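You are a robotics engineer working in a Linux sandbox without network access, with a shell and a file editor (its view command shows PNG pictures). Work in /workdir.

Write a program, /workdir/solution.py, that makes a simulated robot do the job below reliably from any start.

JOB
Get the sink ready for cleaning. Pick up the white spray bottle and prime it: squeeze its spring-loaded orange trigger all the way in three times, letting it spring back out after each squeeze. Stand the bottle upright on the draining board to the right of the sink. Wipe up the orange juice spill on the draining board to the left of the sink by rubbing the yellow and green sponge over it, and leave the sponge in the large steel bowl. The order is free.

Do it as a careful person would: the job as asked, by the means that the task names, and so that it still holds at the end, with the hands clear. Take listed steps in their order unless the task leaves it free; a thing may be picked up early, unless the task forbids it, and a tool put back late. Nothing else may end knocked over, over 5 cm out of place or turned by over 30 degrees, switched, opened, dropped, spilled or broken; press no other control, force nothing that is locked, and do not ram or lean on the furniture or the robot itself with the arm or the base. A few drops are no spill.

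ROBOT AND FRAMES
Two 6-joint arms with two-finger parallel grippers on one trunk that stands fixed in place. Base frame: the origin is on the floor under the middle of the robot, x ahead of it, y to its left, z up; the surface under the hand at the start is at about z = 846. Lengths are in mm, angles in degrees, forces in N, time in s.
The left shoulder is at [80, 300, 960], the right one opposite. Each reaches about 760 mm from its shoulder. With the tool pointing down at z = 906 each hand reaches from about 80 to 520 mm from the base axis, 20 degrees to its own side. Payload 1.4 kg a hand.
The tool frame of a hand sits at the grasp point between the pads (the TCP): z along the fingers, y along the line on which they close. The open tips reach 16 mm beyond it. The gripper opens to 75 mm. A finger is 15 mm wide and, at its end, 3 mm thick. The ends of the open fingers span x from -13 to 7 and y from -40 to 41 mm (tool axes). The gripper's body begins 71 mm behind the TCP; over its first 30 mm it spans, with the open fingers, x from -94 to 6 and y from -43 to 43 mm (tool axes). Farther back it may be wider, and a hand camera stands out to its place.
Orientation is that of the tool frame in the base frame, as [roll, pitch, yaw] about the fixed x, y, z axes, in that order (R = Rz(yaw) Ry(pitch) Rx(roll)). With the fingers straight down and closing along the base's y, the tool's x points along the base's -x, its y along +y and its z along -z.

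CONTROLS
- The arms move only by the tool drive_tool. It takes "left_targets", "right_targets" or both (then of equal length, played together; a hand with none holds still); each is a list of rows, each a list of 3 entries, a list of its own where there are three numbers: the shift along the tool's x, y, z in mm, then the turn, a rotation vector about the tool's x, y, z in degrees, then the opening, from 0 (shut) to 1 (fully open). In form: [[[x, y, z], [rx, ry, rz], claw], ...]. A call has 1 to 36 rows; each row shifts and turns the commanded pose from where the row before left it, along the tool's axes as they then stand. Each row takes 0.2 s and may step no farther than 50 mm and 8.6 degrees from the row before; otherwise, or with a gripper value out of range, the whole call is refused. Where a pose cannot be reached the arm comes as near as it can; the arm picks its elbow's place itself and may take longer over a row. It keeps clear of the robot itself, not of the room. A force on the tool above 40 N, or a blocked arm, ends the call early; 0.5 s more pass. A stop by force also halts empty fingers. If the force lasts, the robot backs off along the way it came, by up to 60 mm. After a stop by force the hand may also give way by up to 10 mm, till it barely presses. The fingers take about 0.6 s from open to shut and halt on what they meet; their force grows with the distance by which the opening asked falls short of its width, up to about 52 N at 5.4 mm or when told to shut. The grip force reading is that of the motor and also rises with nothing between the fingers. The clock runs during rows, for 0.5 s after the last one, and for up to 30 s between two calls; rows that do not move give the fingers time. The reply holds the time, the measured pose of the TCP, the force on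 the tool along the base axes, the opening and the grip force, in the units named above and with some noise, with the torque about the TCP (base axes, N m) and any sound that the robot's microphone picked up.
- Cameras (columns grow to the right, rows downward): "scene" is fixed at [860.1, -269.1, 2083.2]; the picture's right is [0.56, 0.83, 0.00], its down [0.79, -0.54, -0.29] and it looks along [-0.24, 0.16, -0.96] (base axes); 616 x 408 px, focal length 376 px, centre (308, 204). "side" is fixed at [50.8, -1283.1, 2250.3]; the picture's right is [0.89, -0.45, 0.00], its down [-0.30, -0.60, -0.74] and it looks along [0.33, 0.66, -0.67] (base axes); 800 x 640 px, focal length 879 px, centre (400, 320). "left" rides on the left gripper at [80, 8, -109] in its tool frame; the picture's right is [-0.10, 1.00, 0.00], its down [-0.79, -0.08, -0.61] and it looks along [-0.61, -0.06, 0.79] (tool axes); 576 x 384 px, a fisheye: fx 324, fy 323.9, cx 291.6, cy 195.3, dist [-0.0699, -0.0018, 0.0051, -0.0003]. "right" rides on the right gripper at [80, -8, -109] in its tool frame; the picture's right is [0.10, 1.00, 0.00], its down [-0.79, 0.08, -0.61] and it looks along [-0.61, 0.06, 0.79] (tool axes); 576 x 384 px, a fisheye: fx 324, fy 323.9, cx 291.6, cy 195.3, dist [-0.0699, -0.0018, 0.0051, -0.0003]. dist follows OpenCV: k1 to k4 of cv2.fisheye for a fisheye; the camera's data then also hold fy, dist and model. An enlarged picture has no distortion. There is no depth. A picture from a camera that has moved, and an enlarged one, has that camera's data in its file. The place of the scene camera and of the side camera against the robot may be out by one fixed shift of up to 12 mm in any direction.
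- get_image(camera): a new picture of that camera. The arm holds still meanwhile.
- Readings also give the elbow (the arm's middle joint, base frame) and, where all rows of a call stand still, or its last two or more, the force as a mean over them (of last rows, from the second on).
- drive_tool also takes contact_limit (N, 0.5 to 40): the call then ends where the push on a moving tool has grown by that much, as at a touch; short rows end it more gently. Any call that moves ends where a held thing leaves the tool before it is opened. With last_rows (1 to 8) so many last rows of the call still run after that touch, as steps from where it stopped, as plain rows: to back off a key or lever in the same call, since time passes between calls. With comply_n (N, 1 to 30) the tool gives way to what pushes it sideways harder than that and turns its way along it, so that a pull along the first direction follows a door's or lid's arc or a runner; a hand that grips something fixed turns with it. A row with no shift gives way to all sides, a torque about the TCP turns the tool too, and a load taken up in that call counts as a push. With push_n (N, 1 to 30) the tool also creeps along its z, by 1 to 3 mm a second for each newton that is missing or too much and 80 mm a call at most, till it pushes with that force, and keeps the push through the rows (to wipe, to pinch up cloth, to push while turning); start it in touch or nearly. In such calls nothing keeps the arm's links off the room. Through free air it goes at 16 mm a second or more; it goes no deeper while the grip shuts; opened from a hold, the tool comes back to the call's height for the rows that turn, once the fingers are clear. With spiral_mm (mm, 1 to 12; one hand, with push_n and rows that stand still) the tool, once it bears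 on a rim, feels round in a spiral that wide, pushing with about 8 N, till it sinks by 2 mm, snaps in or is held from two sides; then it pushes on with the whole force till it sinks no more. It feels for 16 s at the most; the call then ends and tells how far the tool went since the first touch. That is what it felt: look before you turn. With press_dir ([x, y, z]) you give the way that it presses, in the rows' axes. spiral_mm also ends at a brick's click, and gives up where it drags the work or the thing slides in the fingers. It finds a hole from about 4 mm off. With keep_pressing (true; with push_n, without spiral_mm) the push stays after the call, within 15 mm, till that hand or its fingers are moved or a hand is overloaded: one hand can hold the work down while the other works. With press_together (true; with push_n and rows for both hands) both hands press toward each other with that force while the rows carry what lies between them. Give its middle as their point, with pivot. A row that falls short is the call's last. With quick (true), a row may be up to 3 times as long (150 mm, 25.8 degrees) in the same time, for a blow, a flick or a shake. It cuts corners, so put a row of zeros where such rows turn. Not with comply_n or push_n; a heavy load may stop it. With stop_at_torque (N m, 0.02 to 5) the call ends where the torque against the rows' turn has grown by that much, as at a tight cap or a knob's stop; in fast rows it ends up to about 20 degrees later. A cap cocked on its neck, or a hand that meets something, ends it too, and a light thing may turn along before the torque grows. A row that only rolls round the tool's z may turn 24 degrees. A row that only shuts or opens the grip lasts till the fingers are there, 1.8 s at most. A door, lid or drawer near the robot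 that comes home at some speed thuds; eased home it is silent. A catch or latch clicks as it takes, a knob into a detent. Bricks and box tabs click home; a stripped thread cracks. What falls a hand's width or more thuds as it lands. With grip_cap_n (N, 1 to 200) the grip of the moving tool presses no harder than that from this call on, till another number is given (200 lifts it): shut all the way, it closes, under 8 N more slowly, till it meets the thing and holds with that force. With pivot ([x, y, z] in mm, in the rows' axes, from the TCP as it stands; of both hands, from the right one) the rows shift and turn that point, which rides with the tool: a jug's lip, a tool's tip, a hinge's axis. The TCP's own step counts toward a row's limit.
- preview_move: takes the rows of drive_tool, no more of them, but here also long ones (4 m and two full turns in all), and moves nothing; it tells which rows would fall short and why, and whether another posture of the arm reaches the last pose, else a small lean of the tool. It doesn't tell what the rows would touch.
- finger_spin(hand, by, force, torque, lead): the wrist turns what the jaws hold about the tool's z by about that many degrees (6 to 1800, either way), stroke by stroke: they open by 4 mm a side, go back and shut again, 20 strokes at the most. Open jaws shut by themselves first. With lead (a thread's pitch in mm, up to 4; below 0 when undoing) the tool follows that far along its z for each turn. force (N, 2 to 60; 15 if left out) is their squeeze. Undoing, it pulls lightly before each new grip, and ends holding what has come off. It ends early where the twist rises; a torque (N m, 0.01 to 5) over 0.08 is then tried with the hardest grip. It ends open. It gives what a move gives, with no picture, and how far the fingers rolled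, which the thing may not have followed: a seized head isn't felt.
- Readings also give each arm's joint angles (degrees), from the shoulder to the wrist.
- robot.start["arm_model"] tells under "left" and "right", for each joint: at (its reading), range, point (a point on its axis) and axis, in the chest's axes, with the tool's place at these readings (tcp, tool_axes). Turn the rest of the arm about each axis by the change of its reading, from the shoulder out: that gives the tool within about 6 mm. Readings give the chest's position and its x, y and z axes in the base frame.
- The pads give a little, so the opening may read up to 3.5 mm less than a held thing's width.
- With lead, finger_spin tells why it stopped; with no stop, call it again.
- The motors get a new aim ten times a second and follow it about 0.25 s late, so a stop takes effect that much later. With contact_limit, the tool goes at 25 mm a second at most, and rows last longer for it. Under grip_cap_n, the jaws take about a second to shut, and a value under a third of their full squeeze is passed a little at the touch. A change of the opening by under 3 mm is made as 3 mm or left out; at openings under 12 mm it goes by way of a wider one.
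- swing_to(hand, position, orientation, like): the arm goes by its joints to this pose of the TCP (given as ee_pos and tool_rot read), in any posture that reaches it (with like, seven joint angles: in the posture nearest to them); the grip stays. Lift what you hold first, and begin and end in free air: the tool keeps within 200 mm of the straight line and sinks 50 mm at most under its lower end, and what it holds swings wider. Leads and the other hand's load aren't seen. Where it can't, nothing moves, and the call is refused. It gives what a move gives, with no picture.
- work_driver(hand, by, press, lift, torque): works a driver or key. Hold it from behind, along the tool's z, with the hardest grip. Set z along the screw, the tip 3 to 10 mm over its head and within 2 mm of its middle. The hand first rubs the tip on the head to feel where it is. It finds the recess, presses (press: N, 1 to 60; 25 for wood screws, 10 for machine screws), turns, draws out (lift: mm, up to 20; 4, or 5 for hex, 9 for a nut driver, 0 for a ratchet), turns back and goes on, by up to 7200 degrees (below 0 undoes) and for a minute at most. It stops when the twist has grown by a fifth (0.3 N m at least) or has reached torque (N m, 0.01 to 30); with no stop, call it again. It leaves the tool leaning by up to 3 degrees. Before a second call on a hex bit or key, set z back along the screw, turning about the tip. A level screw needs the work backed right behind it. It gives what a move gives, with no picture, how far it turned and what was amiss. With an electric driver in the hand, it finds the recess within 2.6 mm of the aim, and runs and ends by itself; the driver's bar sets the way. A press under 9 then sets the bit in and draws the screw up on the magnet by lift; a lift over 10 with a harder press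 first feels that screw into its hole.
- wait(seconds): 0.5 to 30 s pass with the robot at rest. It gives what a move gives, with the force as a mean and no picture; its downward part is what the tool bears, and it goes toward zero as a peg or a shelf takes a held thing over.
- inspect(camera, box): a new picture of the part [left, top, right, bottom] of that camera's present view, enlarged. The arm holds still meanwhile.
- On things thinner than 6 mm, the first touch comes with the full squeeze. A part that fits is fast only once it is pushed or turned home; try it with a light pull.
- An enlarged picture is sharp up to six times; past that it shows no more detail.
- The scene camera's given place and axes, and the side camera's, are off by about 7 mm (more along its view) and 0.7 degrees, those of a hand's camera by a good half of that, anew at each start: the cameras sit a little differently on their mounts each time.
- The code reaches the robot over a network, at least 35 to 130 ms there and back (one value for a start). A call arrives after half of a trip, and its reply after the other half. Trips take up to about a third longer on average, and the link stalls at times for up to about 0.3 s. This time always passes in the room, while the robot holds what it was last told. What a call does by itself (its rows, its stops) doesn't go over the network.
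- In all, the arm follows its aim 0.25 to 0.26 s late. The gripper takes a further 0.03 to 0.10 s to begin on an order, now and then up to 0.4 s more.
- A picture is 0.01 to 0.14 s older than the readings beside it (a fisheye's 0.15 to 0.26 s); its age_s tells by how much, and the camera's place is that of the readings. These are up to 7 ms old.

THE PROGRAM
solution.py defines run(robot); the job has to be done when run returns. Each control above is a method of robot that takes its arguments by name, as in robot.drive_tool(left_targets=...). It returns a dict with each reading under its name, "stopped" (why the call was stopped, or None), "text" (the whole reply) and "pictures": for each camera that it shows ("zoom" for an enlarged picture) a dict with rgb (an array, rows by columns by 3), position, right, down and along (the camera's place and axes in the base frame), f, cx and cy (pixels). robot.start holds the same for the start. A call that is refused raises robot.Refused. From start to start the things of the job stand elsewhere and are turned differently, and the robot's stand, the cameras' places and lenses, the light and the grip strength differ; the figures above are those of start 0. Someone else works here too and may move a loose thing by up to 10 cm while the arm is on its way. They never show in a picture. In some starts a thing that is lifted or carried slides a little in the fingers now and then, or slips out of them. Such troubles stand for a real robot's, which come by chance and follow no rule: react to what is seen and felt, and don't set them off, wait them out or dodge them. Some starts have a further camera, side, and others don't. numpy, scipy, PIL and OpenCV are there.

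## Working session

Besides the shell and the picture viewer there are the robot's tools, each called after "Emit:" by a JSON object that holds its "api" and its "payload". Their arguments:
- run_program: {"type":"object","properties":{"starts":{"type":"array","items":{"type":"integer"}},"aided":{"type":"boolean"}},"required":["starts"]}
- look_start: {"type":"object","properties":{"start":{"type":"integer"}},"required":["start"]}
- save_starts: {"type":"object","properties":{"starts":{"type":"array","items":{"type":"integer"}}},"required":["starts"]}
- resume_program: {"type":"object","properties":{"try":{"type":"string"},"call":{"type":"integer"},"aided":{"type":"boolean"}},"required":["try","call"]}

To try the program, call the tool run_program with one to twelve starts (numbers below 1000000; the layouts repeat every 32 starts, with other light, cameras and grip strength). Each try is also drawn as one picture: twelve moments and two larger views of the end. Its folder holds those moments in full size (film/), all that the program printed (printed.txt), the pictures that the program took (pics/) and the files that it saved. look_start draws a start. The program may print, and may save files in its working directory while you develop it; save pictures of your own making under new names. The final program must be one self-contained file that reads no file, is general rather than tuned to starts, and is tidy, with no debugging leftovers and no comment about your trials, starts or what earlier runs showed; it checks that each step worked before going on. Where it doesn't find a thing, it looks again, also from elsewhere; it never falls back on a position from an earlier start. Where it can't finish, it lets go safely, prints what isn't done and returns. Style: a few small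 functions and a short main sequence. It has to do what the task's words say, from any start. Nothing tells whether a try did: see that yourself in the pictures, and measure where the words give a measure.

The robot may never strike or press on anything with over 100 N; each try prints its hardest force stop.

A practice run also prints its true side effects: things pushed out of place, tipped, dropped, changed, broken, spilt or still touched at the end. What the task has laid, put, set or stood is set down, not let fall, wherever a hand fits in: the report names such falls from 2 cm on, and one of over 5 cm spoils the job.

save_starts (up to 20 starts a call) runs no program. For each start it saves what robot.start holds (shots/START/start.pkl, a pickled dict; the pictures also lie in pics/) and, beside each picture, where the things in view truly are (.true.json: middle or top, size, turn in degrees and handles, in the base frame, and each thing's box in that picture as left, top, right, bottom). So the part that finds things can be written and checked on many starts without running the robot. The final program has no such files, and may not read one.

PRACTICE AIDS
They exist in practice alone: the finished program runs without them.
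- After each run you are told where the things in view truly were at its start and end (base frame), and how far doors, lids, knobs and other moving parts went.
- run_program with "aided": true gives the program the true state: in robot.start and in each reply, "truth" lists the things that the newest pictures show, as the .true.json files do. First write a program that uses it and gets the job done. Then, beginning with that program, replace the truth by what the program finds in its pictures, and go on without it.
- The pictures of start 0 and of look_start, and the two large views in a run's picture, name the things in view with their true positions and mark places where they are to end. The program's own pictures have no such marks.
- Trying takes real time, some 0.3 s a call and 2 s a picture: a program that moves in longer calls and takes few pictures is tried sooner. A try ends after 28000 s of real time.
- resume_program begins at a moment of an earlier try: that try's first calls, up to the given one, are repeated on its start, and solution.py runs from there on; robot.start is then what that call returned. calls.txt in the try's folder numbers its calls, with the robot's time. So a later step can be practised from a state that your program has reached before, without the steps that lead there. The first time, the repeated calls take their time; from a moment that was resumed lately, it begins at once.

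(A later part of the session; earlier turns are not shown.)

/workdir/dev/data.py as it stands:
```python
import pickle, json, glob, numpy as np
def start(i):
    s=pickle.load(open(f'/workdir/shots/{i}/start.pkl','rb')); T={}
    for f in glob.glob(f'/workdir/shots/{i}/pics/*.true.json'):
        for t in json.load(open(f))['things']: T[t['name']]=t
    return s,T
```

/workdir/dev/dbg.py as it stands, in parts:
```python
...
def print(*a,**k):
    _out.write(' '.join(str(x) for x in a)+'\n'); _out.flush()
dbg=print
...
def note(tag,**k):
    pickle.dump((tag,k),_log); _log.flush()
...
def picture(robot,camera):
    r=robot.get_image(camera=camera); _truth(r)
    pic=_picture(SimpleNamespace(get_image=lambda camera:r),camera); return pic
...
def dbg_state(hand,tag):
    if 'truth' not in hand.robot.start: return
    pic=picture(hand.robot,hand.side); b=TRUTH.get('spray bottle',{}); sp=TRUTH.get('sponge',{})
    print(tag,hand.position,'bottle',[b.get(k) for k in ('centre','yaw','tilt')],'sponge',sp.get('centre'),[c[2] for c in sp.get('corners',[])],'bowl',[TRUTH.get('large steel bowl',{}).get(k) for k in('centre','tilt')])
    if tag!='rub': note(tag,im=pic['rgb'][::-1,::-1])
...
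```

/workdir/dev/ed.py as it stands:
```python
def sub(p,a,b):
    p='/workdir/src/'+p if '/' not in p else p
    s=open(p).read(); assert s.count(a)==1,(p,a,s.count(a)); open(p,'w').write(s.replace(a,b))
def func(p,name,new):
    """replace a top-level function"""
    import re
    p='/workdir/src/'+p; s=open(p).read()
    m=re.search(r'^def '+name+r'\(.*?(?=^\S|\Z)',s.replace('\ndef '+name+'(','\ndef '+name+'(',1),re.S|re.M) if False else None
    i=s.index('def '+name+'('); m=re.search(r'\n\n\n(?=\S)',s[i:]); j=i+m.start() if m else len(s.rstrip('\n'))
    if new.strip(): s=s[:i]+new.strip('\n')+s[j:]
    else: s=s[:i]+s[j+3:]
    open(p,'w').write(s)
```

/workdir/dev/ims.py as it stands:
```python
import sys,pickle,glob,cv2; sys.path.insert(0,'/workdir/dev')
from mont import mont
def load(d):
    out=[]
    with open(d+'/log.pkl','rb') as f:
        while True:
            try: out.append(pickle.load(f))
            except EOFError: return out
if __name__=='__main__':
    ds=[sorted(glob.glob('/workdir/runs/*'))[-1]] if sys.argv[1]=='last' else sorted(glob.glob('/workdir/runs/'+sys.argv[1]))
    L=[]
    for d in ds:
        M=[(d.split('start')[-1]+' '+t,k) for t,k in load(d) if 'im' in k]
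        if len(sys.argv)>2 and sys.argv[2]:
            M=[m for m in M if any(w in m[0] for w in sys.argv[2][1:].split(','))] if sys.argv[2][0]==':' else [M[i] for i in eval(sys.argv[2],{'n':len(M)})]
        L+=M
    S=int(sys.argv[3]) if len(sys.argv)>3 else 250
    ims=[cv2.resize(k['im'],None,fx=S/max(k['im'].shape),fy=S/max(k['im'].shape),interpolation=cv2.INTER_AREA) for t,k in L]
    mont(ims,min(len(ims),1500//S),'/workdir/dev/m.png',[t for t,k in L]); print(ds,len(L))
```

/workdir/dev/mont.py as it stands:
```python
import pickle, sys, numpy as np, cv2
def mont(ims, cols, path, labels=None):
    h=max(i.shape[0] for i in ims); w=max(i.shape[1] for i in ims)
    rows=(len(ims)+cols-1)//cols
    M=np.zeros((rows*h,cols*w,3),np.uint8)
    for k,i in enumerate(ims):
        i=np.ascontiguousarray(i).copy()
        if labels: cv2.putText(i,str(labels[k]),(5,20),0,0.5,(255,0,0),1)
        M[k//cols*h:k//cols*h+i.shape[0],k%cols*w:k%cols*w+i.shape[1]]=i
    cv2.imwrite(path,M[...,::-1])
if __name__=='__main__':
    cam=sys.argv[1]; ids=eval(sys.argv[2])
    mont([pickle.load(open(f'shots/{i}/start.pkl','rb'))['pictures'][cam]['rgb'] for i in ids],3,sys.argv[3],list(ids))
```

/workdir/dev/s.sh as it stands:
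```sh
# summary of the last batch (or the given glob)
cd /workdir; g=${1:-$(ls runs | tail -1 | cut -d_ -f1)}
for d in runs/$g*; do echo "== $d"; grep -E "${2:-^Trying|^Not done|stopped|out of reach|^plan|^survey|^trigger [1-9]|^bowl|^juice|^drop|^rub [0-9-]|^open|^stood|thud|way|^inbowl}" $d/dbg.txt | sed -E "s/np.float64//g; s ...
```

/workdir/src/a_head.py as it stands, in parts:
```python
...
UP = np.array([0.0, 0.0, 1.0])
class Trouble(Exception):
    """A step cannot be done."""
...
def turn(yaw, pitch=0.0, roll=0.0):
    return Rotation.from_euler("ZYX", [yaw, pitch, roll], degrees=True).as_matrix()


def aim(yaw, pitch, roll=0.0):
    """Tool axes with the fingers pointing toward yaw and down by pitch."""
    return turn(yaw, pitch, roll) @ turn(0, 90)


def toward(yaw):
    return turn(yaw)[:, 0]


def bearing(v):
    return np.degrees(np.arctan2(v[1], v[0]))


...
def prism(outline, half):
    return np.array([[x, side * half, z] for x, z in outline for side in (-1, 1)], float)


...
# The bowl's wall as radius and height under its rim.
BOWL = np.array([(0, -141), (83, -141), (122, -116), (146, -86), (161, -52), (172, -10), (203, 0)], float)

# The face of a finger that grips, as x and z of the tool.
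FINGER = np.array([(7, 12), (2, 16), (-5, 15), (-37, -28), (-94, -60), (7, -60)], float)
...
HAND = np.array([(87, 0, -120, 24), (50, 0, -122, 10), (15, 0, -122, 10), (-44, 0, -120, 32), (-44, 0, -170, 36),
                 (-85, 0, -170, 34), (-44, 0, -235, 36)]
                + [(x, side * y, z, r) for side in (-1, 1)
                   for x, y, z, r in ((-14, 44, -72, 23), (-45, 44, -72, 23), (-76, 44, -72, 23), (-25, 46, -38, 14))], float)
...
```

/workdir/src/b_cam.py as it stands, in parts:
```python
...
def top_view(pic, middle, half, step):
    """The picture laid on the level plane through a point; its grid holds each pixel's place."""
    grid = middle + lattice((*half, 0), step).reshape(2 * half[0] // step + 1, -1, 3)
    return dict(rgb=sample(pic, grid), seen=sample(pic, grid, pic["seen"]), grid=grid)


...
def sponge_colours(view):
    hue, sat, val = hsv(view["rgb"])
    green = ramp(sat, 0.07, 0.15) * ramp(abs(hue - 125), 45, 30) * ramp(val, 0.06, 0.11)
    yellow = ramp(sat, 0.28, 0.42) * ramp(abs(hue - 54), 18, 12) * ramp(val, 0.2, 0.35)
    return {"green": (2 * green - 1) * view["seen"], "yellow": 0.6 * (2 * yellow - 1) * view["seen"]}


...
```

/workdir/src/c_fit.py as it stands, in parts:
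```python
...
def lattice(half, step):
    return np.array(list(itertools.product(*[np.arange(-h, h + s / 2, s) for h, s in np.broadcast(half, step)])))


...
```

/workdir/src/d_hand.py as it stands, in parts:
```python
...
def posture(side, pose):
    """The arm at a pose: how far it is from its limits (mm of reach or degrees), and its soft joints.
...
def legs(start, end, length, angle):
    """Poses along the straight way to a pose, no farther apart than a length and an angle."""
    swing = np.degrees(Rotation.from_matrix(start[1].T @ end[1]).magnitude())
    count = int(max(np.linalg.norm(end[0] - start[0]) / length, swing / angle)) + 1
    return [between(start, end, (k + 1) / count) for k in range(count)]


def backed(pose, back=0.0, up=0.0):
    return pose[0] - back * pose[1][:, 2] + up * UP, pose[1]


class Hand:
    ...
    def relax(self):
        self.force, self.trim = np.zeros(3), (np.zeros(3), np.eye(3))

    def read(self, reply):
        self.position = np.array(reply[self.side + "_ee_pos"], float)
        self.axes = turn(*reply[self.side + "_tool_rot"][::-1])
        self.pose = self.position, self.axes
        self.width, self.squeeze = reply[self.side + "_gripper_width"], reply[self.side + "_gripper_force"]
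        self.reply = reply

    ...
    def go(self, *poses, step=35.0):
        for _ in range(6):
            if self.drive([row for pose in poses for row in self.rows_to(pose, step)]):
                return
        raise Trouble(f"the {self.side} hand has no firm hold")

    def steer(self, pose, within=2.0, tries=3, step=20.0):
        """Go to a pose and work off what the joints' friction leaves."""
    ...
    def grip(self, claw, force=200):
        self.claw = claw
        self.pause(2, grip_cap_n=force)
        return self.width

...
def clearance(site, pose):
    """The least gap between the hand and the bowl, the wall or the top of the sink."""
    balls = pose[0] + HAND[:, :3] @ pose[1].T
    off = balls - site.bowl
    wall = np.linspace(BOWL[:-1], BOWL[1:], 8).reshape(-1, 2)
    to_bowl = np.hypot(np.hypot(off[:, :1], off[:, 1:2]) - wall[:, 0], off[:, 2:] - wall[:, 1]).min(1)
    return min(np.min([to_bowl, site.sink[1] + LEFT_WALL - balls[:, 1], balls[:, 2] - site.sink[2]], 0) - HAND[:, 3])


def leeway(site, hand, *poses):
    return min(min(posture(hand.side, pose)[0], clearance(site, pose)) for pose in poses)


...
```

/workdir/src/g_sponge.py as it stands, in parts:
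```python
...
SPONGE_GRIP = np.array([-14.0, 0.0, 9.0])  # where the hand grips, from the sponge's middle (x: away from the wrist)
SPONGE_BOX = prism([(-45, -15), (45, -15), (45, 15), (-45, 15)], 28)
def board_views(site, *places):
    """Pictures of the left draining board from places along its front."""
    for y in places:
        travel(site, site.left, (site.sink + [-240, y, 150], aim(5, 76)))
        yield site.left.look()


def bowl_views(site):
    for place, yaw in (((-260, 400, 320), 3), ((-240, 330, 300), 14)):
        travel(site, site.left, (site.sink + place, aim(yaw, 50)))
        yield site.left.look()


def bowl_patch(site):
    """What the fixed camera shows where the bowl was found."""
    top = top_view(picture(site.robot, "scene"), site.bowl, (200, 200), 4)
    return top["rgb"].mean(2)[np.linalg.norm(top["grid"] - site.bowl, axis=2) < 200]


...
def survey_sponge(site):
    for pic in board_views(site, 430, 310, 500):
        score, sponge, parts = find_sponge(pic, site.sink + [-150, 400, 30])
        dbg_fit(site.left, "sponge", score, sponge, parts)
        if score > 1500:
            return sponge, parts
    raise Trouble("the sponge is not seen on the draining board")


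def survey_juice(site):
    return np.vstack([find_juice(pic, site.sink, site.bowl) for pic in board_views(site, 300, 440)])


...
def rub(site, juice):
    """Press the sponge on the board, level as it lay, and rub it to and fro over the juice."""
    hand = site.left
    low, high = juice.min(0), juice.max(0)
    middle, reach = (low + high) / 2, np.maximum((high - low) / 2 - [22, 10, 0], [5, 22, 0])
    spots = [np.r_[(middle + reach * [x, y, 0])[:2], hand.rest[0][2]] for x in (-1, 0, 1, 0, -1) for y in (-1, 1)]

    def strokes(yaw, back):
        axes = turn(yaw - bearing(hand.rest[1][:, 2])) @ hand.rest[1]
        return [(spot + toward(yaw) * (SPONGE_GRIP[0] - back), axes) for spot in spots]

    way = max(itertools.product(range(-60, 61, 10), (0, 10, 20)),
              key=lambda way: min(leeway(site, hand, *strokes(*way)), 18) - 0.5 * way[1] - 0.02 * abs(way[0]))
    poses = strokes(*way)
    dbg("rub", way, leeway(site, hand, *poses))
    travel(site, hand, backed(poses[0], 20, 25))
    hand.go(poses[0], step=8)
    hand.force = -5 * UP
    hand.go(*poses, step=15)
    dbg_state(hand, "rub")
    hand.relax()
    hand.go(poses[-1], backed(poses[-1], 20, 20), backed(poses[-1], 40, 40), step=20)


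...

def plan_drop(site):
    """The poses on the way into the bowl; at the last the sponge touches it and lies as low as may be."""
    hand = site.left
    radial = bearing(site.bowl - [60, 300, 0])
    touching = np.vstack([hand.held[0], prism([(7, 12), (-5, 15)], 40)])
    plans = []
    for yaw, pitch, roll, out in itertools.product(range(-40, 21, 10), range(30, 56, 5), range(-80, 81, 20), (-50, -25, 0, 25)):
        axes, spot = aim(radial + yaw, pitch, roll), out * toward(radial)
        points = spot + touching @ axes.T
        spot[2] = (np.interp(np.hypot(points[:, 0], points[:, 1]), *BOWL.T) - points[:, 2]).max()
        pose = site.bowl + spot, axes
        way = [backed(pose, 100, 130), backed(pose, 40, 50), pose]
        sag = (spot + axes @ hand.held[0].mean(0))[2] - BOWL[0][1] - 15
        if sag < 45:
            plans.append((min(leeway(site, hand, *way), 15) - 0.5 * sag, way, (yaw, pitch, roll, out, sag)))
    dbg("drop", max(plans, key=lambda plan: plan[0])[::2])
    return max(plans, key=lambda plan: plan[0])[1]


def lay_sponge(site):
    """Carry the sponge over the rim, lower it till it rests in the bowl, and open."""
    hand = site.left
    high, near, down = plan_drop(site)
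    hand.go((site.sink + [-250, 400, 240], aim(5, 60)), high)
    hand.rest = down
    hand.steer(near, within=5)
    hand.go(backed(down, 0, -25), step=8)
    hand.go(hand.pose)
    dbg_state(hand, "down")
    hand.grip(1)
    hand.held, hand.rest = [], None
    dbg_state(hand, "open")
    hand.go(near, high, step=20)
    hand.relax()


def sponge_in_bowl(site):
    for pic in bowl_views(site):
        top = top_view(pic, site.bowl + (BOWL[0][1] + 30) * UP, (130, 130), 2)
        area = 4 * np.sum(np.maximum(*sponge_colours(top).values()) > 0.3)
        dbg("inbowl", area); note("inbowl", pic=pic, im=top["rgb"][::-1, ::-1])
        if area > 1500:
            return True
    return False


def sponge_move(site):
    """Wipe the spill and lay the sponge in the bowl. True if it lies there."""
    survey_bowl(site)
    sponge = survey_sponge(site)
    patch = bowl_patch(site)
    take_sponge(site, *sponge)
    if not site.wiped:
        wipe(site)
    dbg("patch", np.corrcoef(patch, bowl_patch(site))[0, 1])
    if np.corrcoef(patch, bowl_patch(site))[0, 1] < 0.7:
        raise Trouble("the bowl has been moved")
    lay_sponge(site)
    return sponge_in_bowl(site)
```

Emit:
{"api": "run_program", "payload": {"starts": [0,1,4,8], "aided": true}}

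```text
start 0: the program ran to its end; ended at 248 s after 169 calls; force stops 0; side effects: none; picture: runs/019_start0/film.png
truly, at the start (base frame, mm): spray bottle middle [551.0, 31.0, 832.0], turned 82.0 degrees; spray bottle trigger middle [545.0, -6.0, 922.0], turned to -0.0 degrees (shut 0.0, open 20.0); right draining board top [655.0, -385.0, 846.0], turned -90.0 degrees; sponge middle [442.0, 448.0, 864.0]; large steel bowl middle [725.0, 421.0, 919.0], turned -90.0 degrees; black cupboard door middle [371.0, 281.0, 473.0], turned to 0.0 degrees (shut 0.0, open 92.0); white cupboard door middle [371.0, -261.0, 473.0], turned to 0.0 degrees (shut 0.0, open 110.0); stop cock middle [253.0, 602.0, 1160.0], turned to 90.0 degrees (shut 0.0, open 90.0)
truly, at the end (base frame, mm): spray bottle middle [567.0, -373.0, 981.0], turned 179.0 degrees; spray bottle trigger middle [604.0, -373.0, 1072.0], turned to -0.0 degrees (shut 0.0, open 20.0); right draining board top [655.0, -385.0, 846.0], turned -90.0 degrees; sponge middle [790.0, 447.0, 873.0]; large steel bowl middle [725.0, 421.0, 919.0], turned -90.0 degrees; stop cock middle [253.0, 602.0, 1160.0], turned to 90.0 degrees (shut 0.0, open 90.0)
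truly, parts that move: spray bottle trigger turns from 0 (shut) to 20 (open) degrees: -0 at the start, -0 to 20 on the way, -0 at the end; black cupboard door turns from 0 (shut) to 92 (open) degrees: 0 at the start, 0 to 0 on the way, 0 at the end; white cupboard door turns from 0 (shut) to 110 (open) degrees: 0 at the start, 0 to 0 on the way, 0 at the end; stop cock turns from 0 (shut) to 90 (open) degrees: 90 at the start, 90 to 90 on the way, 90 at the end; tap lever turns from 0 (shut) to 90 (open) degrees: 0 at the start, 0 to 0 on the way, 0 at the end

start 1: the program ran to its end; ended at 248 s after 167 calls; force stops 0; side effects: none; picture: runs/019_start1/film.png
truly, at the start (base frame, mm): spray bottle middle [457.0, 8.0, 832.0], turned 90.0 degrees; spray bottle trigger middle [457.0, -28.0, 922.0], turned to -0.0 degrees (shut 0.0, open 20.0); right draining board top [605.0, -435.0, 846.0], turned -90.0 degrees; sponge middle [376.0, 363.0, 862.0]; large steel bowl middle [675.0, 371.0, 919.0], turned -90.0 degrees; stop cock middle [203.0, 552.0, 1160.0], turned to 90.0 degrees (shut 0.0, open 90.0); black cupboard door middle [321.0, 231.0, 473.0], turned to 0.0 degrees (shut 0.0, open 92.0); white cupboard door middle [321.0, -311.0, 473.0], turned to 0.0 degrees (shut 0.0, open 110.0)
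truly, at the end (base frame, mm): spray bottle middle [533.0, -417.0, 981.0], turned 179.0 degrees; spray bottle trigger middle [569.0, -418.0, 1072.0], turned to -0.0 degrees (shut 0.0, open 20.0); right draining board top [605.0, -435.0, 846.0], turned -90.0 degrees; sponge middle [735.0, 369.0, 872.0]; large steel bowl middle [675.0, 371.0, 919.0], turned -90.0 degrees; stop cock middle [203.0, 552.0, 1160.0], turned to 90.0 degrees (shut 0.0, open 90.0)
truly, parts that move: spray bottle trigger turns from 0 (shut) to 20 (open) degrees: -0 at the start, -0 to 20 on the way, -0 at the end; stop cock turns from 0 (shut) to 90 (open) degrees: 90 at the start, 90 to 90 on the way, 90 at the end; black cupboard door turns from 0 (shut) to 92 (open) degrees: 0 at the start, 0 to 0 on the way, 0 at the end; white cupboard door turns from 0 (shut) to 110 (open) degrees: 0 at the start, 0 to 0 on the way, 0 at the end; tap lever turns from 0 (shut) to 90 (open) degrees: 0 at the start, 0 to 0 on the way, 0 at the end

start 4: the program ran to its end; ended at 285 s after 178 calls; force stops 0; side effects: none; picture: runs/019_start4/film.png
truly, at the start (base frame, mm): spray bottle middle [692.0, 110.0, 832.0], turned -159.0 degrees; spray bottle trigger middle [726.0, 123.0, 922.0], turned to -0.0 degrees (shut 0.0, open 20.0); right draining board top [655.0, -335.0, 846.0], turned -90.0 degrees; sponge middle [435.0, 556.0, 863.0]; large steel bowl middle [710.0, 477.0, 919.0], turned 0.0 degrees; black cupboard door middle [371.0, 331.0, 473.0], turned to 0.0 degrees (shut 0.0, open 92.0); white cupboard door middle [371.0, -211.0, 473.0], turned to 0.0 degrees (shut 0.0, open 110.0)
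truly, at the end (base frame, mm): spray bottle middle [550.0, -306.0, 981.0], turned -179.0 degrees; spray bottle trigger middle [587.0, -305.0, 1072.0], turned to -0.0 degrees (shut 0.0, open 20.0); right draining board top [655.0, -335.0, 846.0], turned -90.0 degrees; sponge middle [768.0, 503.0, 871.0]; large steel bowl middle [710.0, 477.0, 919.0], turned 0.0 degrees; stop cock middle [253.0, 652.0, 1160.0], turned to 90.0 degrees (shut 0.0, open 90.0)
truly, parts that move: spray bottle trigger turns from 0 (shut) to 20 (open) degrees: -0 at the start, -0 to 20 on the way, -0 at the end; black cupboard door turns from 0 (shut) to 92 (open) degrees: 0 at the start, 0 to 0 on the way, 0 at the end; white cupboard door turns from 0 (shut) to 110 (open) degrees: 0 at the start, 0 to 0 on the way, 0 at the end; stop cock turns from 0 (shut) to 90 (open) degrees: 90 at the start, 90 to 90 on the way, 90 at the end; tap lever turns from 0 (shut) to 90 (open) degrees: 0 at the start, 0 to 0 on the way, 0 at the end

start 8: the program ran to its end; ended at 371 s after 260 calls; force stops 0; side effects: none; picture: runs/019_start8/film.png
truly, at the start (base frame, mm): spray bottle middle [620.0, 104.0, 832.0], turned 28.0 degrees; spray bottle trigger middle [587.0, 87.0, 922.0], turned to -0.0 degrees (shut 0.0, open 20.0); right draining board top [655.0, -285.0, 846.0], turned -90.0 degrees; sponge middle [467.0, 526.0, 863.0]; large steel bowl middle [725.0, 521.0, 919.0], turned -90.0 degrees; black cupboard door middle [371.0, 381.0, 473.0], turned to 0.0 degrees (shut 0.0, open 92.0); white cupboard door middle [371.0, -161.0, 473.0], turned to 0.0 degrees (shut 0.0, open 110.0)
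truly, at the end (base frame, mm): spray bottle middle [568.0, -254.0, 981.0], turned -180.0 degrees; spray bottle trigger middle [605.0, -254.0, 1072.0], turned to -0.0 degrees (shut 0.0, open 20.0); right draining board top [655.0, -285.0, 846.0], turned -90.0 degrees; sponge middle [712.0, 501.0, 870.0]; large steel bowl middle [760.0, 515.0, 919.0], turned -93.0 degrees; stop cock middle [253.0, 702.0, 1160.0], turned to 90.0 degrees (shut 0.0, open 90.0)
truly, parts that move: spray bottle trigger turns from 0 (shut) to 20 (open) degrees: -0 at the start, -0 to 20 on the way, -0 at the end; black cupboard door turns from 0 (shut) to 92 (open) degrees: 0 at the start, 0 to 0 on the way, 0 at the end; white cupboard door turns from 0 (shut) to 110 (open) degrees: 0 at the start, 0 to 0 on the way, 0 at the end; stop cock turns from 0 (shut) to 90 (open) degrees: 90 at the start, 90 to 90 on the way, 90 at the end; tap lever turns from 0 (shut) to 90 (open) degrees: 0 at the start, 0 to 0 on the way, 0 at the end
```

```bash
cd /workdir; sh dev/s.sh 019 '^Trying|^Not done|^plan|^juice [1-9]|^rub \(|^drop|^patch|^inbowl|stopped|out of reach|^trigger [1-9]|^levelled' 140 | uniq | grep -v "^trigger 20"; grep -E "^(down|open)" runs/019*/dbg.txt | sed -E "s/bottle.*sponge//; s/\.0//g; s/runs.019_//; s/dbg.txt//"; grep -A12 "^drop" runs/019_start8/dbg.txt | sed -E "s/np.float64//g; s/ +/ /g; s/bottle.*sponge//" | cut -c1-200
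```

```text
== runs/019_start0
levelled [727.2 423. 992.2]
plan left (12, 22) 12 8.8
plan left (12, 22) 12 9.6
plan right (0, 40) 36 58.0
plan right (0, 40) 36 57.0
levelled [727.8 424.5 992.2]
juice 180 mm2 [440. 298. 847.2] [448. 328. 847.2]
juice 3404 mm2 [442. 274. 847.2] [510. 350. 847.2]
rub (10, 0) 21.2
patch 0.9
drop ((-0.3), (-10, 35, 80, 25, (30.6)))
inbowl 9780
== runs/019_start1
levelled [671. 362.4 991.8]
plan left (0, 22) 6 9.1
plan left (0, 22) 6 8.3
plan right (0, 40) 36 55.4
plan right (0, 40) 36 57.3
levelled [670.5 363.8 991.8]
 l t197.9 ['stopped in row 2 (left hand): the held thing left the tool
juice 92 mm2 [396. 246. 846.8] [400. 262. 846.8]
juice 3608 mm2 [390. 218. 846.8] [462. 296. 846.8]
rub (20, 0) 17.1
patch 0.9
drop ((3.4), (-10, 40, -60, 25, (21.7)))
inbowl 8396
== runs/019_start4
levelled [712.4 489.8 992. ]
plan left (-12, 22) 18 19.4
plan left (-22, 30) 30 10.2
plan right (0, 35) 36 62.0
plan right (0, 35) 36 57.8
levelled [711.5 489.5 992. ]
juice 3968 mm2 [458. 316. 847.] [528. 396. 847.]
rub (30, 10) 13.4
juice 256 mm2 [470. 386. 847.] [488. 404. 847.]
rub (10, 10) 18.2
patch 0.9
drop ((-0.3), (-20, 35, 80, 25, (30.6)))
inbowl 9872
== runs/019_start8
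levelled [730.6 502.5 994.5]
plan left (168, 30) 96 33.8
plan left (180, 30) 96 24.9
plan right (-22, 22) 36 24.7
plan right (-12, 22) 36 11.4
levelled [728.7 501.7 994.5]
 l t216.5 ['stopped in row 2 (left hand): the held thing left the tool
juice 384 mm2 [432. 372. 849.5] [448. 416. 849.5]
juice 3620 mm2 [438. 352. 849.5] [506. 432. 849.5]
rub (0, 0) 20.6
juice 88 mm2 [440. 428. 849.5] [454. 440. 849.5]
juice 292 mm2 [456. 426. 849.5] [476. 442. 849.5]
rub (0, 0) 38.3
patch 0.9
drop ((-6.4), (-10, 40, 0, -50, (16.6)))
inbowl 1068
inbowl 656
levelled [764.9 494. 994.5]
 l t295.8 ['left hand out of reach, approached as far as the arm can: row 6 (row 6: joint 4 at its end (1 is at the shoulder); short by 31 m
Trying again: the sponge is not seen on the draining board.
 l t299.4 ['left hand out of reach, approached as far as the arm can: row 1 (row 1: joint 4 at its end (1 is at the shoulder); short by 17 m
 l t300.1 ['left hand out of reach, approached as far as the arm can: row 1 (row 1: joint 4 at its end (1 is at the shoulder); short by 15 m
 l t307 ['left hand out of reach, approached as far as the arm can: row 10 (row 10: joint 4 at its end (1 is at the shoulder); short by 6 mm
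levelled [764. 493.9 994.5]
 l t318.5 ['left hand out of reach, approached as far as the arm can: row 6 (row 6: joint 4 at its end (1 is at the shoulder); short by 32 m
Trying again: the sponge is not seen on the draining board.
 l t322 ['left hand out of reach, approached as far as the arm can: row 1 (row 1: joint 4 at its end (1 is at the shoulder); short by 17 mm 
 l t322.8 ['left hand out of reach, approached as far as the arm can: row 1 (row 1: joint 4 at its end (1 is at the shoulder); short by 15 m
 l t329.7 ['left hand out of reach, approached as far as the arm can: row 10 (row 10: joint 4 at its end (1 is at the shoulder); short by 5 
levelled [764.4 494.1 994.5]
 l t340.6 ['left hand out of reach, approached as far as the arm can: row 6 (row 6: joint 4 at its end (1 is at the shoulder); short by 31 m
Trying again: the sponge is not seen on the draining board.
 l t344 ['left hand out of reach, approached as far as the arm can: row 1 (row 1: joint 4 at its end (1 is at the shoulder); short by 17 mm 
 l t344.8 ['left hand out of reach, approached as far as the arm can: row 1 (row 1: joint 4 at its end (1 is at the shoulder); short by 16 m
 l t351.7 ['left hand out of reach, approached as far as the arm can: row 10 (row 10: joint 4 at its end (1 is at the shoulder); short by 5 
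levelled [763.5 494.3 994.5]
 l t362.2 ['left hand out of reach, approached as far as the arm can: row 5 (row 5: joint 4 at its end (1 is at the shoulder); short by 7 mm
Trying again: the sponge is not seen on the draining board.
 l t365.6 ['left hand out of reach, approached as far as the arm can: row 1 (row 1: joint 4 at its end (1 is at the shoulder); short by 16 m
 l t366.3 ['left hand out of reach, approached as far as the arm can: row 1 (row 1: joint 4 at its end (1 is at the shoulder); short by 15 m
Not done: leaving the sponge in the bowl.
start0/:down [759.4 431.7 899.3]  [778, 429, 889] [899, 896, 884, 872] bowl [[725, 421, 919], 0]
start0/:open [759.8 432.7 900.8]  [790, 447, 873] [869, 865, 878, 880] bowl [[725, 421, 919], 0]
start1/:down [705.  367.5 893.9]  [733, 377, 878] [890, 876, 872, 881] bowl [[675, 371, 919], 0]
start1/:open [704.9 367.2 894.2]  [735, 369, 872] [868, 887, 878, 884] bowl [[675, 371, 919], 0]
start4/:down [741.1 502.3 895.3]  [761, 494, 884] [893, 900, 880, 866] bowl [[710, 477, 919], 0]
start4/:open [741.5 502.1 895.4]  [768, 503, 871] [864, 863, 878, 879] bowl [[710, 477, 919], 0]
start8/:down [699.  500.5 931.9]  [718, 507, 933] [935, 941, 934, 928] bowl [[780, 525, 919], 0]
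start8/:open [699.1 500.  931.8]  [732, 511, 870] [879, 879, 861, 862] bowl [[780, 525, 919], 0]
drop ((-6.410494281515891), (-10, 40, 0, -50, (16.673589431415664)))
 l t266.8 n9 p[ 600.1 475.8 1081.8] e[ 5.9 41.1 -0.8] lag[4.7 2.4 2.9] [ 0.9 -1.1 0.8] w33.2 g7.5 f[-10.5 -3.8 -5.4] 
 l t268.8 n7 p[649. 484.4 970.2] e[ 6.5 39.8 -0.2] lag[ 1.4 -0.8 -4. ] [0.3 0.2 0.2] w33.2 g6.1 f[-1. -0.1 1.7] 
 l t272.2 n14 p[695.4 497.4 925.3] e[ 8.3 32.7 1.7] lag[-14.6 -10.1 -59.8] [-1.5 7.3 -1.7] w33.2 g6.0 f[-6.6 -1.1 8.4] 
 l t273.2 n2 p[699. 500.5 931.9] e[ 8.9 31.3 2.1] lag[-3.6 -3.1 -6.6] [-0.6 1.3 -0.4] w33.2 g6.6 f[2.9 0.9 0.9] 
down [699. 500.5 931.9]  [718.0, 507.0, 933.0] [935.0, 941.0, 934.0, 928.0] bowl [[780.0, 525.0, 919.0], 0]
 l t275.0 n2 p[699.1 500. 931.8] e[ 8.9 31.3 2.1] lag[-3.7 -2.6 -6.5] [-0.6 1.3 -0.4] w75.0 g0.1 f[-1.5 -0.1 0.3] {'grip_cap_n': 200} 
open [699.1 500. 931.8]  [732.0, 511.0, 870.0] [879.0, 879.0, 861.0, 862.0] bowl [[780.0, 525.0, 919.0], 0]
 l t277.9 n11 p[ 608.8 476.8 1069.5] e[ 6.7 41.2 -0.7] lag[-4. 1.4 15.2] [ 0. -1.2 0.7] w75.0 g0.0 f[5. 0.9 0.8] 
 l t280.2 n8 p[ 400.1 521. 1164.7] e[ 3.2 50. -0.2] lag[-2.1 1. 4.8] [-0.2 0. 0.2] w75.0 g0.1 f[-4.7 -4.7 -7.7] 
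inbowl 1068
 l t282.5 n4 p[ 419.5 453. 1145.3] e[13.6 50.3 -0.4] lag[-1.5 -1. 4.2] [ 0.4 -0.3 0.4] w75.0 g0.1 f[4.7 4.2 4.9] 
inbowl 656
```

View /workdir/runs/019_start8/film.png

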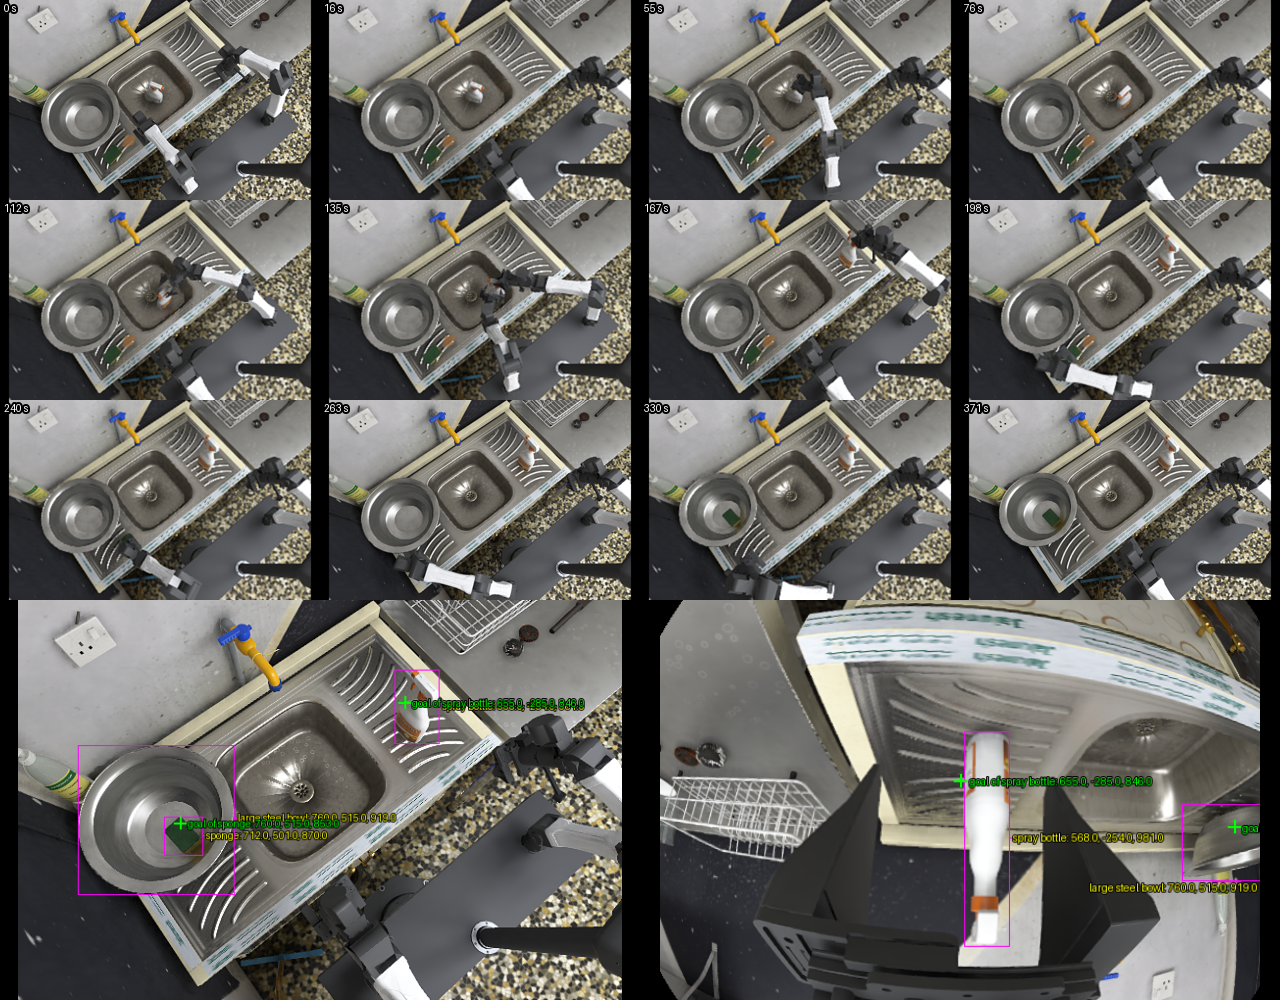

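```bash
cd /workdir; cat > dev/tdrop.py <<'E'
import glob,numpy as np,sys
exec(''.join(open(f).read() for f in sorted(glob.glob('/workdir/src/[a-f]_*.py'))))
from multiprocessing import Pool
WALL=np.linspace(BOWL[:-1], BOWL[1:], 8).reshape(-1, 2)
def rest_height(balls):
    r=np.hypot(balls[:,:1],balls[:,1:2]); d2=balls[:,3:]**2-(r-WALL[:,0])**2
    return np.max(np.where(d2>0,WALL[:,1]+np.sqrt(abs(d2)),-1e3)-balls[:,2:3])
def job(a):
    B,gp,gx=a; B=np.array([*B,992.]); radial=bearing(B-[60,300,0])
    box=(prism([(-45,-15),(45,-15),(45,15),(-45,15)],28)-[gx,0,9])@aim(0,gp)
    tips=prism([(7,12),(-5,15)],40)
    res={}
    for yaw,pitch,roll in itertools.product(range(-50,31,10),range(25,71,5),range(-110,111,10)):
        A=aim(radial+yaw,pitch,roll); bx=box@A.T; tp=tips@A.T; hb=HAND[:,:3]@A.T
        for out,side in itertools.product(range(-80,61,20),(-40,0,40)):
            spot=turn(radial)@[out,side,0]
            if posture('left',(B+spot-100*UP,A))[0]<-5: break
            pts=spot+bx; touch=(np.interp(np.hypot(pts[:,0],pts[:,1]),*BOWL.T)-pts[:,2]).max()
            pts=spot+tp; tt=(np.interp(np.hypot(pts[:,0],pts[:,1]),*BOWL.T)-pts[:,2]).max()
            for m in (5,12,20,28):
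                z=max(touch,tt,rest_height(np.c_[spot+hb,HAND[:,3]+m]))
                sag=z+bx[:,2].mean()+141-15
                if sag<res.get(m,(1e3,))[0] and posture('left',(B+spot+z*UP,A))[0]>5: res[m]=(round(sag),round(z-touch),yaw,pitch,roll,out,side)
    return a,res
if __name__=='__main__':
    with Pool(2) as p:
        for a,r in p.imap(job,[(B,gp,gx) for B in((725,521),(725,421),(675,371)) for gp,gx in((54,-14),(48,-28))]): print(a,r)
E
time python3 dev/tdrop.py
```

```text
((725, 521), 54, -14) {5: (24, 0, -20, 30, 50, 20, -40), 12: (27, 1, 20, 35, -80, 20, 0), 20: (49, 18, 20, 40, -90, 0, 0), 28: (64, 29, 0, 40, 100, 0, 40)}
((725, 521), 48, -28) {5: (28, 0, 20, 35, -80, 20, 0), 12: (28, 0, 20, 35, -80, 20, 0), 20: (42, 10, -20, 40, 90, 0, 0), 28: (56, 20, 0, 40, -100, 0, -40)}
((725, 421), 54, -14) {5: (20, 0, 30, 40, -40, 0, 40), 12: (21, 0, 10, 35, -70, 40, 0), 20: (26, 0, 10, 35, -80, 40, 0), 28: (33, 1, -30, 30, 60, 40, -40)}
((725, 421), 48, -28) {5: (24, 0, 20, 35, -70, 20, 0), 12: (24, 0, 10, 35, 70, 20, 0), 20: (29, 0, -20, 35, 80, 40, 0), 28: (33, 1, -10, 35, 80, 40, 0)}
((675, 371), 54, -14) {5: (8, 0, 0, 50, -30, 20, 0), 12: (15, 0, 20, 45, -50, 40, 0), 20: (17, 0, 0, 45, -40, 40, 0), 28: (21, 0, 0, 45, 60, 40, 0)}
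((675, 371), 48, -28) {5: (15, 0, -10, 50, 30, 20, 0), 12: (17, 1, -10, 50, 40, 20, 0), 20: (22, 2, 0, 50, -50, 20, 0), 28: (27, 0, -20, 45, -70, 20, 0)}
real	0m30.708s
user	0m58.777s
sys	0m0.181s
```

```bash
cd /workdir; cat > /tmp/t.py <<'E'
import glob,numpy as np,sys; sys.path.insert(0,'/workdir/dev')
exec(''.join(open(f).read() for f in sorted(glob.glob('/workdir/src/[a-f]_*.py'))))
from ims import load
from data import start
for name,pl,A in [('b%d'%y,(-240,y,150),aim(5,76)) for y in(300,440,500)]+[('c%d'%y,(-245,y,140),aim(5,72)) for y in(300,440,500)]+[('bowl1',(-260,400,320),aim(3,50)),('bowl2',(-240,330,300),aim(14,50)),('pre',(-250,400,240),aim(5,60)),('pre2',(-260,400,230),aim(5,50))]:
    o=[]
    for sx,sy in((605,-50),(605,100),(655,-50),(655,100),(675,120)):
        site=SimpleNamespace(sink=np.array([sx,sy,847.]),bowl=np.array([sx+70,sy+421,992.])); P=(site.sink+pl,A)
        o.append((round(posture('left',P)[0]),round(clearance(site,P))))
    print(name,o)
def area(pic,B):
    top=top_view(pic,B+(BOWL[0][1]+30)*UP,(130,130),2); return 4*np.sum(np.maximum(*sponge_colours(top).values())>0.3)
print('empty, hand',[[area(k['pic'],k['B'][:3]) for t,k in load(d) if t=='bowl'][0] for d in sorted(glob.glob('runs/01[89]*'))])
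o=[]
for i in range(20):
    s,T=start(i); o.append(area(picture(SimpleNamespace(get_image=lambda camera:s),'scene'),np.array(T['large steel bowl']['centre'])+[0,0,73]))
print('empty, scene',np.array(o))
E
python3 /tmp/t.py | sed 's/np.int64//g'
```

```text
b300 [(21, 90), (21, 90), (19, 90), (19, 90), (16, 90)]
b440 [(21, 82), (15, 82), (19, 82), (9, 82), (1, 82)]
b500 [(20, 33), (8, 33), (17, 33), (-6, 33), (-23, 33)]
c300 [(28, 92), (28, 92), (27, 92), (27, 92), (25, 92)]
c440 [(28, 82), (22, 82), (27, 82), (19, 82), (14, 82)]
c500 [(27, 34), (16, 34), (25, 34), (10, 34), (-5, 34)]
bowl1 [(12, 137), (4, 137), (14, 137), (4, 137), (-4, 137)]
bowl2 [(16, 206), (18, 206), (17, 206), (19, 206), (17, 206)]
pre [(19, 136), (15, 136), (20, 136), (14, 136), (10, 136)]
pre2 [(33, 137), (29, 137), (36, 137), (31, 137), (30, 137)]
empty, hand [(0), (0), (0), (0), (0), (0), (0), (0), (0), (0)]
empty, scene [ 0  0  0  0  0  0  0 72  0  0 40  0  0 28  0  0  0  0  0  0]
```

```bash
cd /workdir; python3 dev/ims.py '019_start[048]' ':juice' 240
```

```text
['/workdir/runs/019_start0', '/workdir/runs/019_start4', '/workdir/runs/019_start8'] 16
```

View /workdir/dev/m.png

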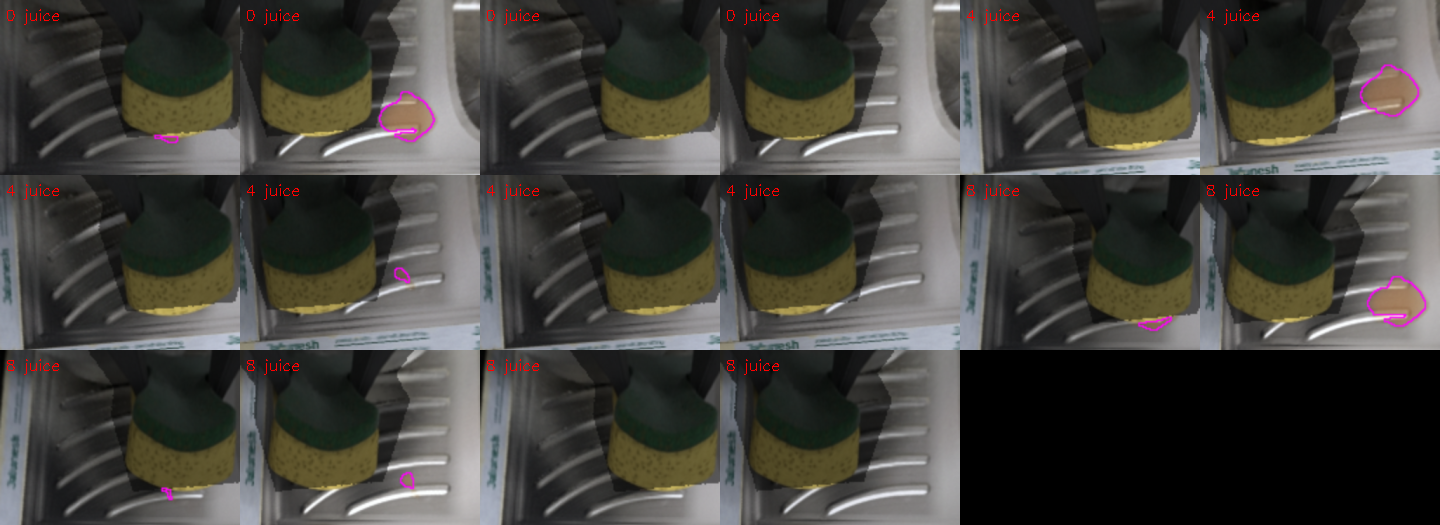

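```bash
cd /workdir; python3 - <<'E'
import sys; sys.path.insert(0,'/workdir/dev')
from ed import *
sub('a_head.py','''(172, -10), (203, 0)], float)
''','''(172, -10), (203, 0)], float)
BOWL_WALL = np.linspace(BOWL[:-1], BOWL[1:], 8).reshape(-1, 2)
''')
sub('d_hand.py','''    wall = np.linspace(BOWL[:-1], BOWL[1:], 8).reshape(-1, 2)
    to_bowl = np.hypot(np.hypot(off[:, :1], off[:, 1:2]) - wall[:, 0], off[:, 2:] - wall[:, 1]).min(1)''','''    to_bowl = np.hypot(np.hypot(off[:, :1], off[:, 1:2]) - BOWL_WALL[:, 0], off[:, 2:] - BOWL_WALL[:, 1]).min(1)''')
g='g_sponge.py'
sub(g,'[-240, y, 150], aim(5, 76)','[-245, y, 140], aim(5, 73)')
sub(g,'((-260, 400, 320), 3)','((-260, 400, 310), 3)')
sub(g,'aim(yaw, 50)','aim(yaw, 47)')
sub(g,'board_views(site, 430, 310, 500)','board_views(site, 430, 310, 490)')
sub(g,'board_views(site, 300, 440)','board_views(site, 220, 460)')
sub(g,'[22, 10, 0], [5, 22, 0]','[22, 5, 0], [5, 22, 0]')
func(g,'plan_drop','''
def resting_height(points, radii):
    """The height over the rim at which balls, lowered together into the bowl, first touch it."""
    gap = radii[:, None] ** 2 - (np.hypot(points[:, :1], points[:, 1:2]) - BOWL_WALL[:, 0]) ** 2
    return np.max(np.where(gap > 0, BOWL_WALL[:, 1] + np.sqrt(abs(gap)), -1000) - points[:, 2:])


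def plan_drop(site):
    """The poses on the way into the bowl; at the last the sponge lies as low as the hand's room allows."""
    hand, radial = site.left, bearing(site.bowl - [60, 300, 0])
    touching, plans = np.vstack([hand.held[0], prism([(7, 12), (-5, 15)], 40)]), []
    for yaw, pitch, roll in itertools.product(range(-30, 21, 10), range(30, 51, 5), range(-100, 101, 20)):
        axes = aim(radial + yaw, pitch, roll)
        for spot in turn(radial).dot((lattice((40, 40, 0), (20, 40, 1)) + [20, 0, 0]).T).T:
            points = spot + touching @ axes.T
            touch = np.max(np.interp(np.hypot(points[:, 0], points[:, 1]), *BOWL.T) - points[:, 2])
            for margin in (12, 20, 28):
                height = max(touch, resting_height(spot + HAND[:, :3] @ axes.T, HAND[:, 3] + margin))
                plans.append((height + axes[2] @ hand.held[0].mean(0) - 1.2 * margin, (site.bowl + spot + height * UP, axes), (yaw, pitch, roll, margin, height - touch)))
    plans.sort(key=lambda plan: plan[0])
    down = next((plan for plan in plans if posture("left", plan[1])[0] > 5), None)
    dbg("drop", down[0] + 126 + 1.2 * down[2][3], down[2])
    down = down and down[1]
    if down is None or down[0][2] > site.bowl[2] - 55:
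        raise Trouble("the hand does not reach into the bowl")
    way = [max(((down[0] + up * UP - back * toward(radial), down[1]) for back in range(0, 170, 10)),
               key=lambda pose: min(posture("left", pose)[0], 8) + min(clearance(site, pose), 30)) for up in (175, 125, 80, 40)]
    dbg("way", [(round(posture("left", w)[0]), round(clearance(site, w))) for w in way + [down]])
    return way, down
''')
func(g,'lay_sponge','''
def lay_sponge(site):
    """Carry the sponge over the rim, lower it till it rests in the bowl, and open."""
    hand = site.left
    way, down = plan_drop(site)
    hand.go((site.sink + [-260, 400, 230], aim(5, 50)), *way[:2])
    hand.rest = down
    hand.go(way[2], step=15)
    hand.steer(way[3], within=5, tries=2, step=12)
    hand.go(backed(down, 0, -12), step=7)
    dbg_state(hand, "down")
    hand.grip(1)
    hand.held, hand.rest = [], None
    dbg_state(hand, "open")
    hand.go(*way[::-1], step=18)
    hand.relax()
''')
func(g,'sponge_in_bowl','''
def sponge_in_bowl(site):
    for pic in itertools.chain(bowl_views(site), (picture(site.robot, camera) for camera in ["scene"])):
        top = top_view(pic, site.bowl + (BOWL[0][1] + 30) * UP, (130, 130), 2)
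        area = 4 * np.sum(np.maximum(*sponge_colours(top).values()) > 0.3)
        dbg("inbowl", area); note("inbowl", pic=pic, im=top["rgb"][::-1, ::-1])
        if area > 600:
            return True
    return False
''')
sub(g,'''    dbg("patch", np.corrcoef(patch, bowl_patch(site))[0, 1])
''','''    dbg("patch", int(100 * np.corrcoef(patch, bowl_patch(site))[0, 1]))
''')
E
sh dev/build.sh; cat > /tmp/t.py <<'E'
import glob,numpy as np,sys,time
exec(''.join(open(f).read() for f in sorted(glob.glob('/workdir/src/[a-g]_*.py')))); dbg=print
for B in((740,530),(725,521),(725,471),(725,421),(675,521),(675,371)):
  for gp in (48,54,72):
    site=SimpleNamespace(left=SimpleNamespace(side='left',held=[(1.12*SPONGE_BOX-SPONGE_GRIP)@aim(0,gp)]),sink=np.array([B[0]-70,B[1]-421,847.]),bowl=np.array([*B,992.]))
    t=time.time(); print(B,gp,end=' ');way,down=plan_drop(site); 
    pre=(site.sink + [-260, 400, 230], aim(5, 50)); L=legs(pre,way[0],20,10)
    print('      ',round(time.time()-t,1),down[0].round(),round(leeway(site,site.left,*L)),min(round((p[0]+site.left.held[0]@p[1].T)[:,2].min()) for p in L))
E
python3 /tmp/t.py | sed -E 's/np.float64//g; s/([0-9]\.[0-9])[0-9]+/\1/g' | paste - - -
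```

```text
(740, 530) 48 drop 61.8 (0, 40, 100, 20, (19.9))		Traceback (most recent call last):
  File "/tmp/t.py", line 6, in <module>
    t=time.time(); print(B,gp,end=' ');way,down=plan_drop(site);
                                                ~~~~~~~~~^^^^^^
  File "<string>", line 917, in plan_drop
Trouble: the hand does not reach into the bowl
```

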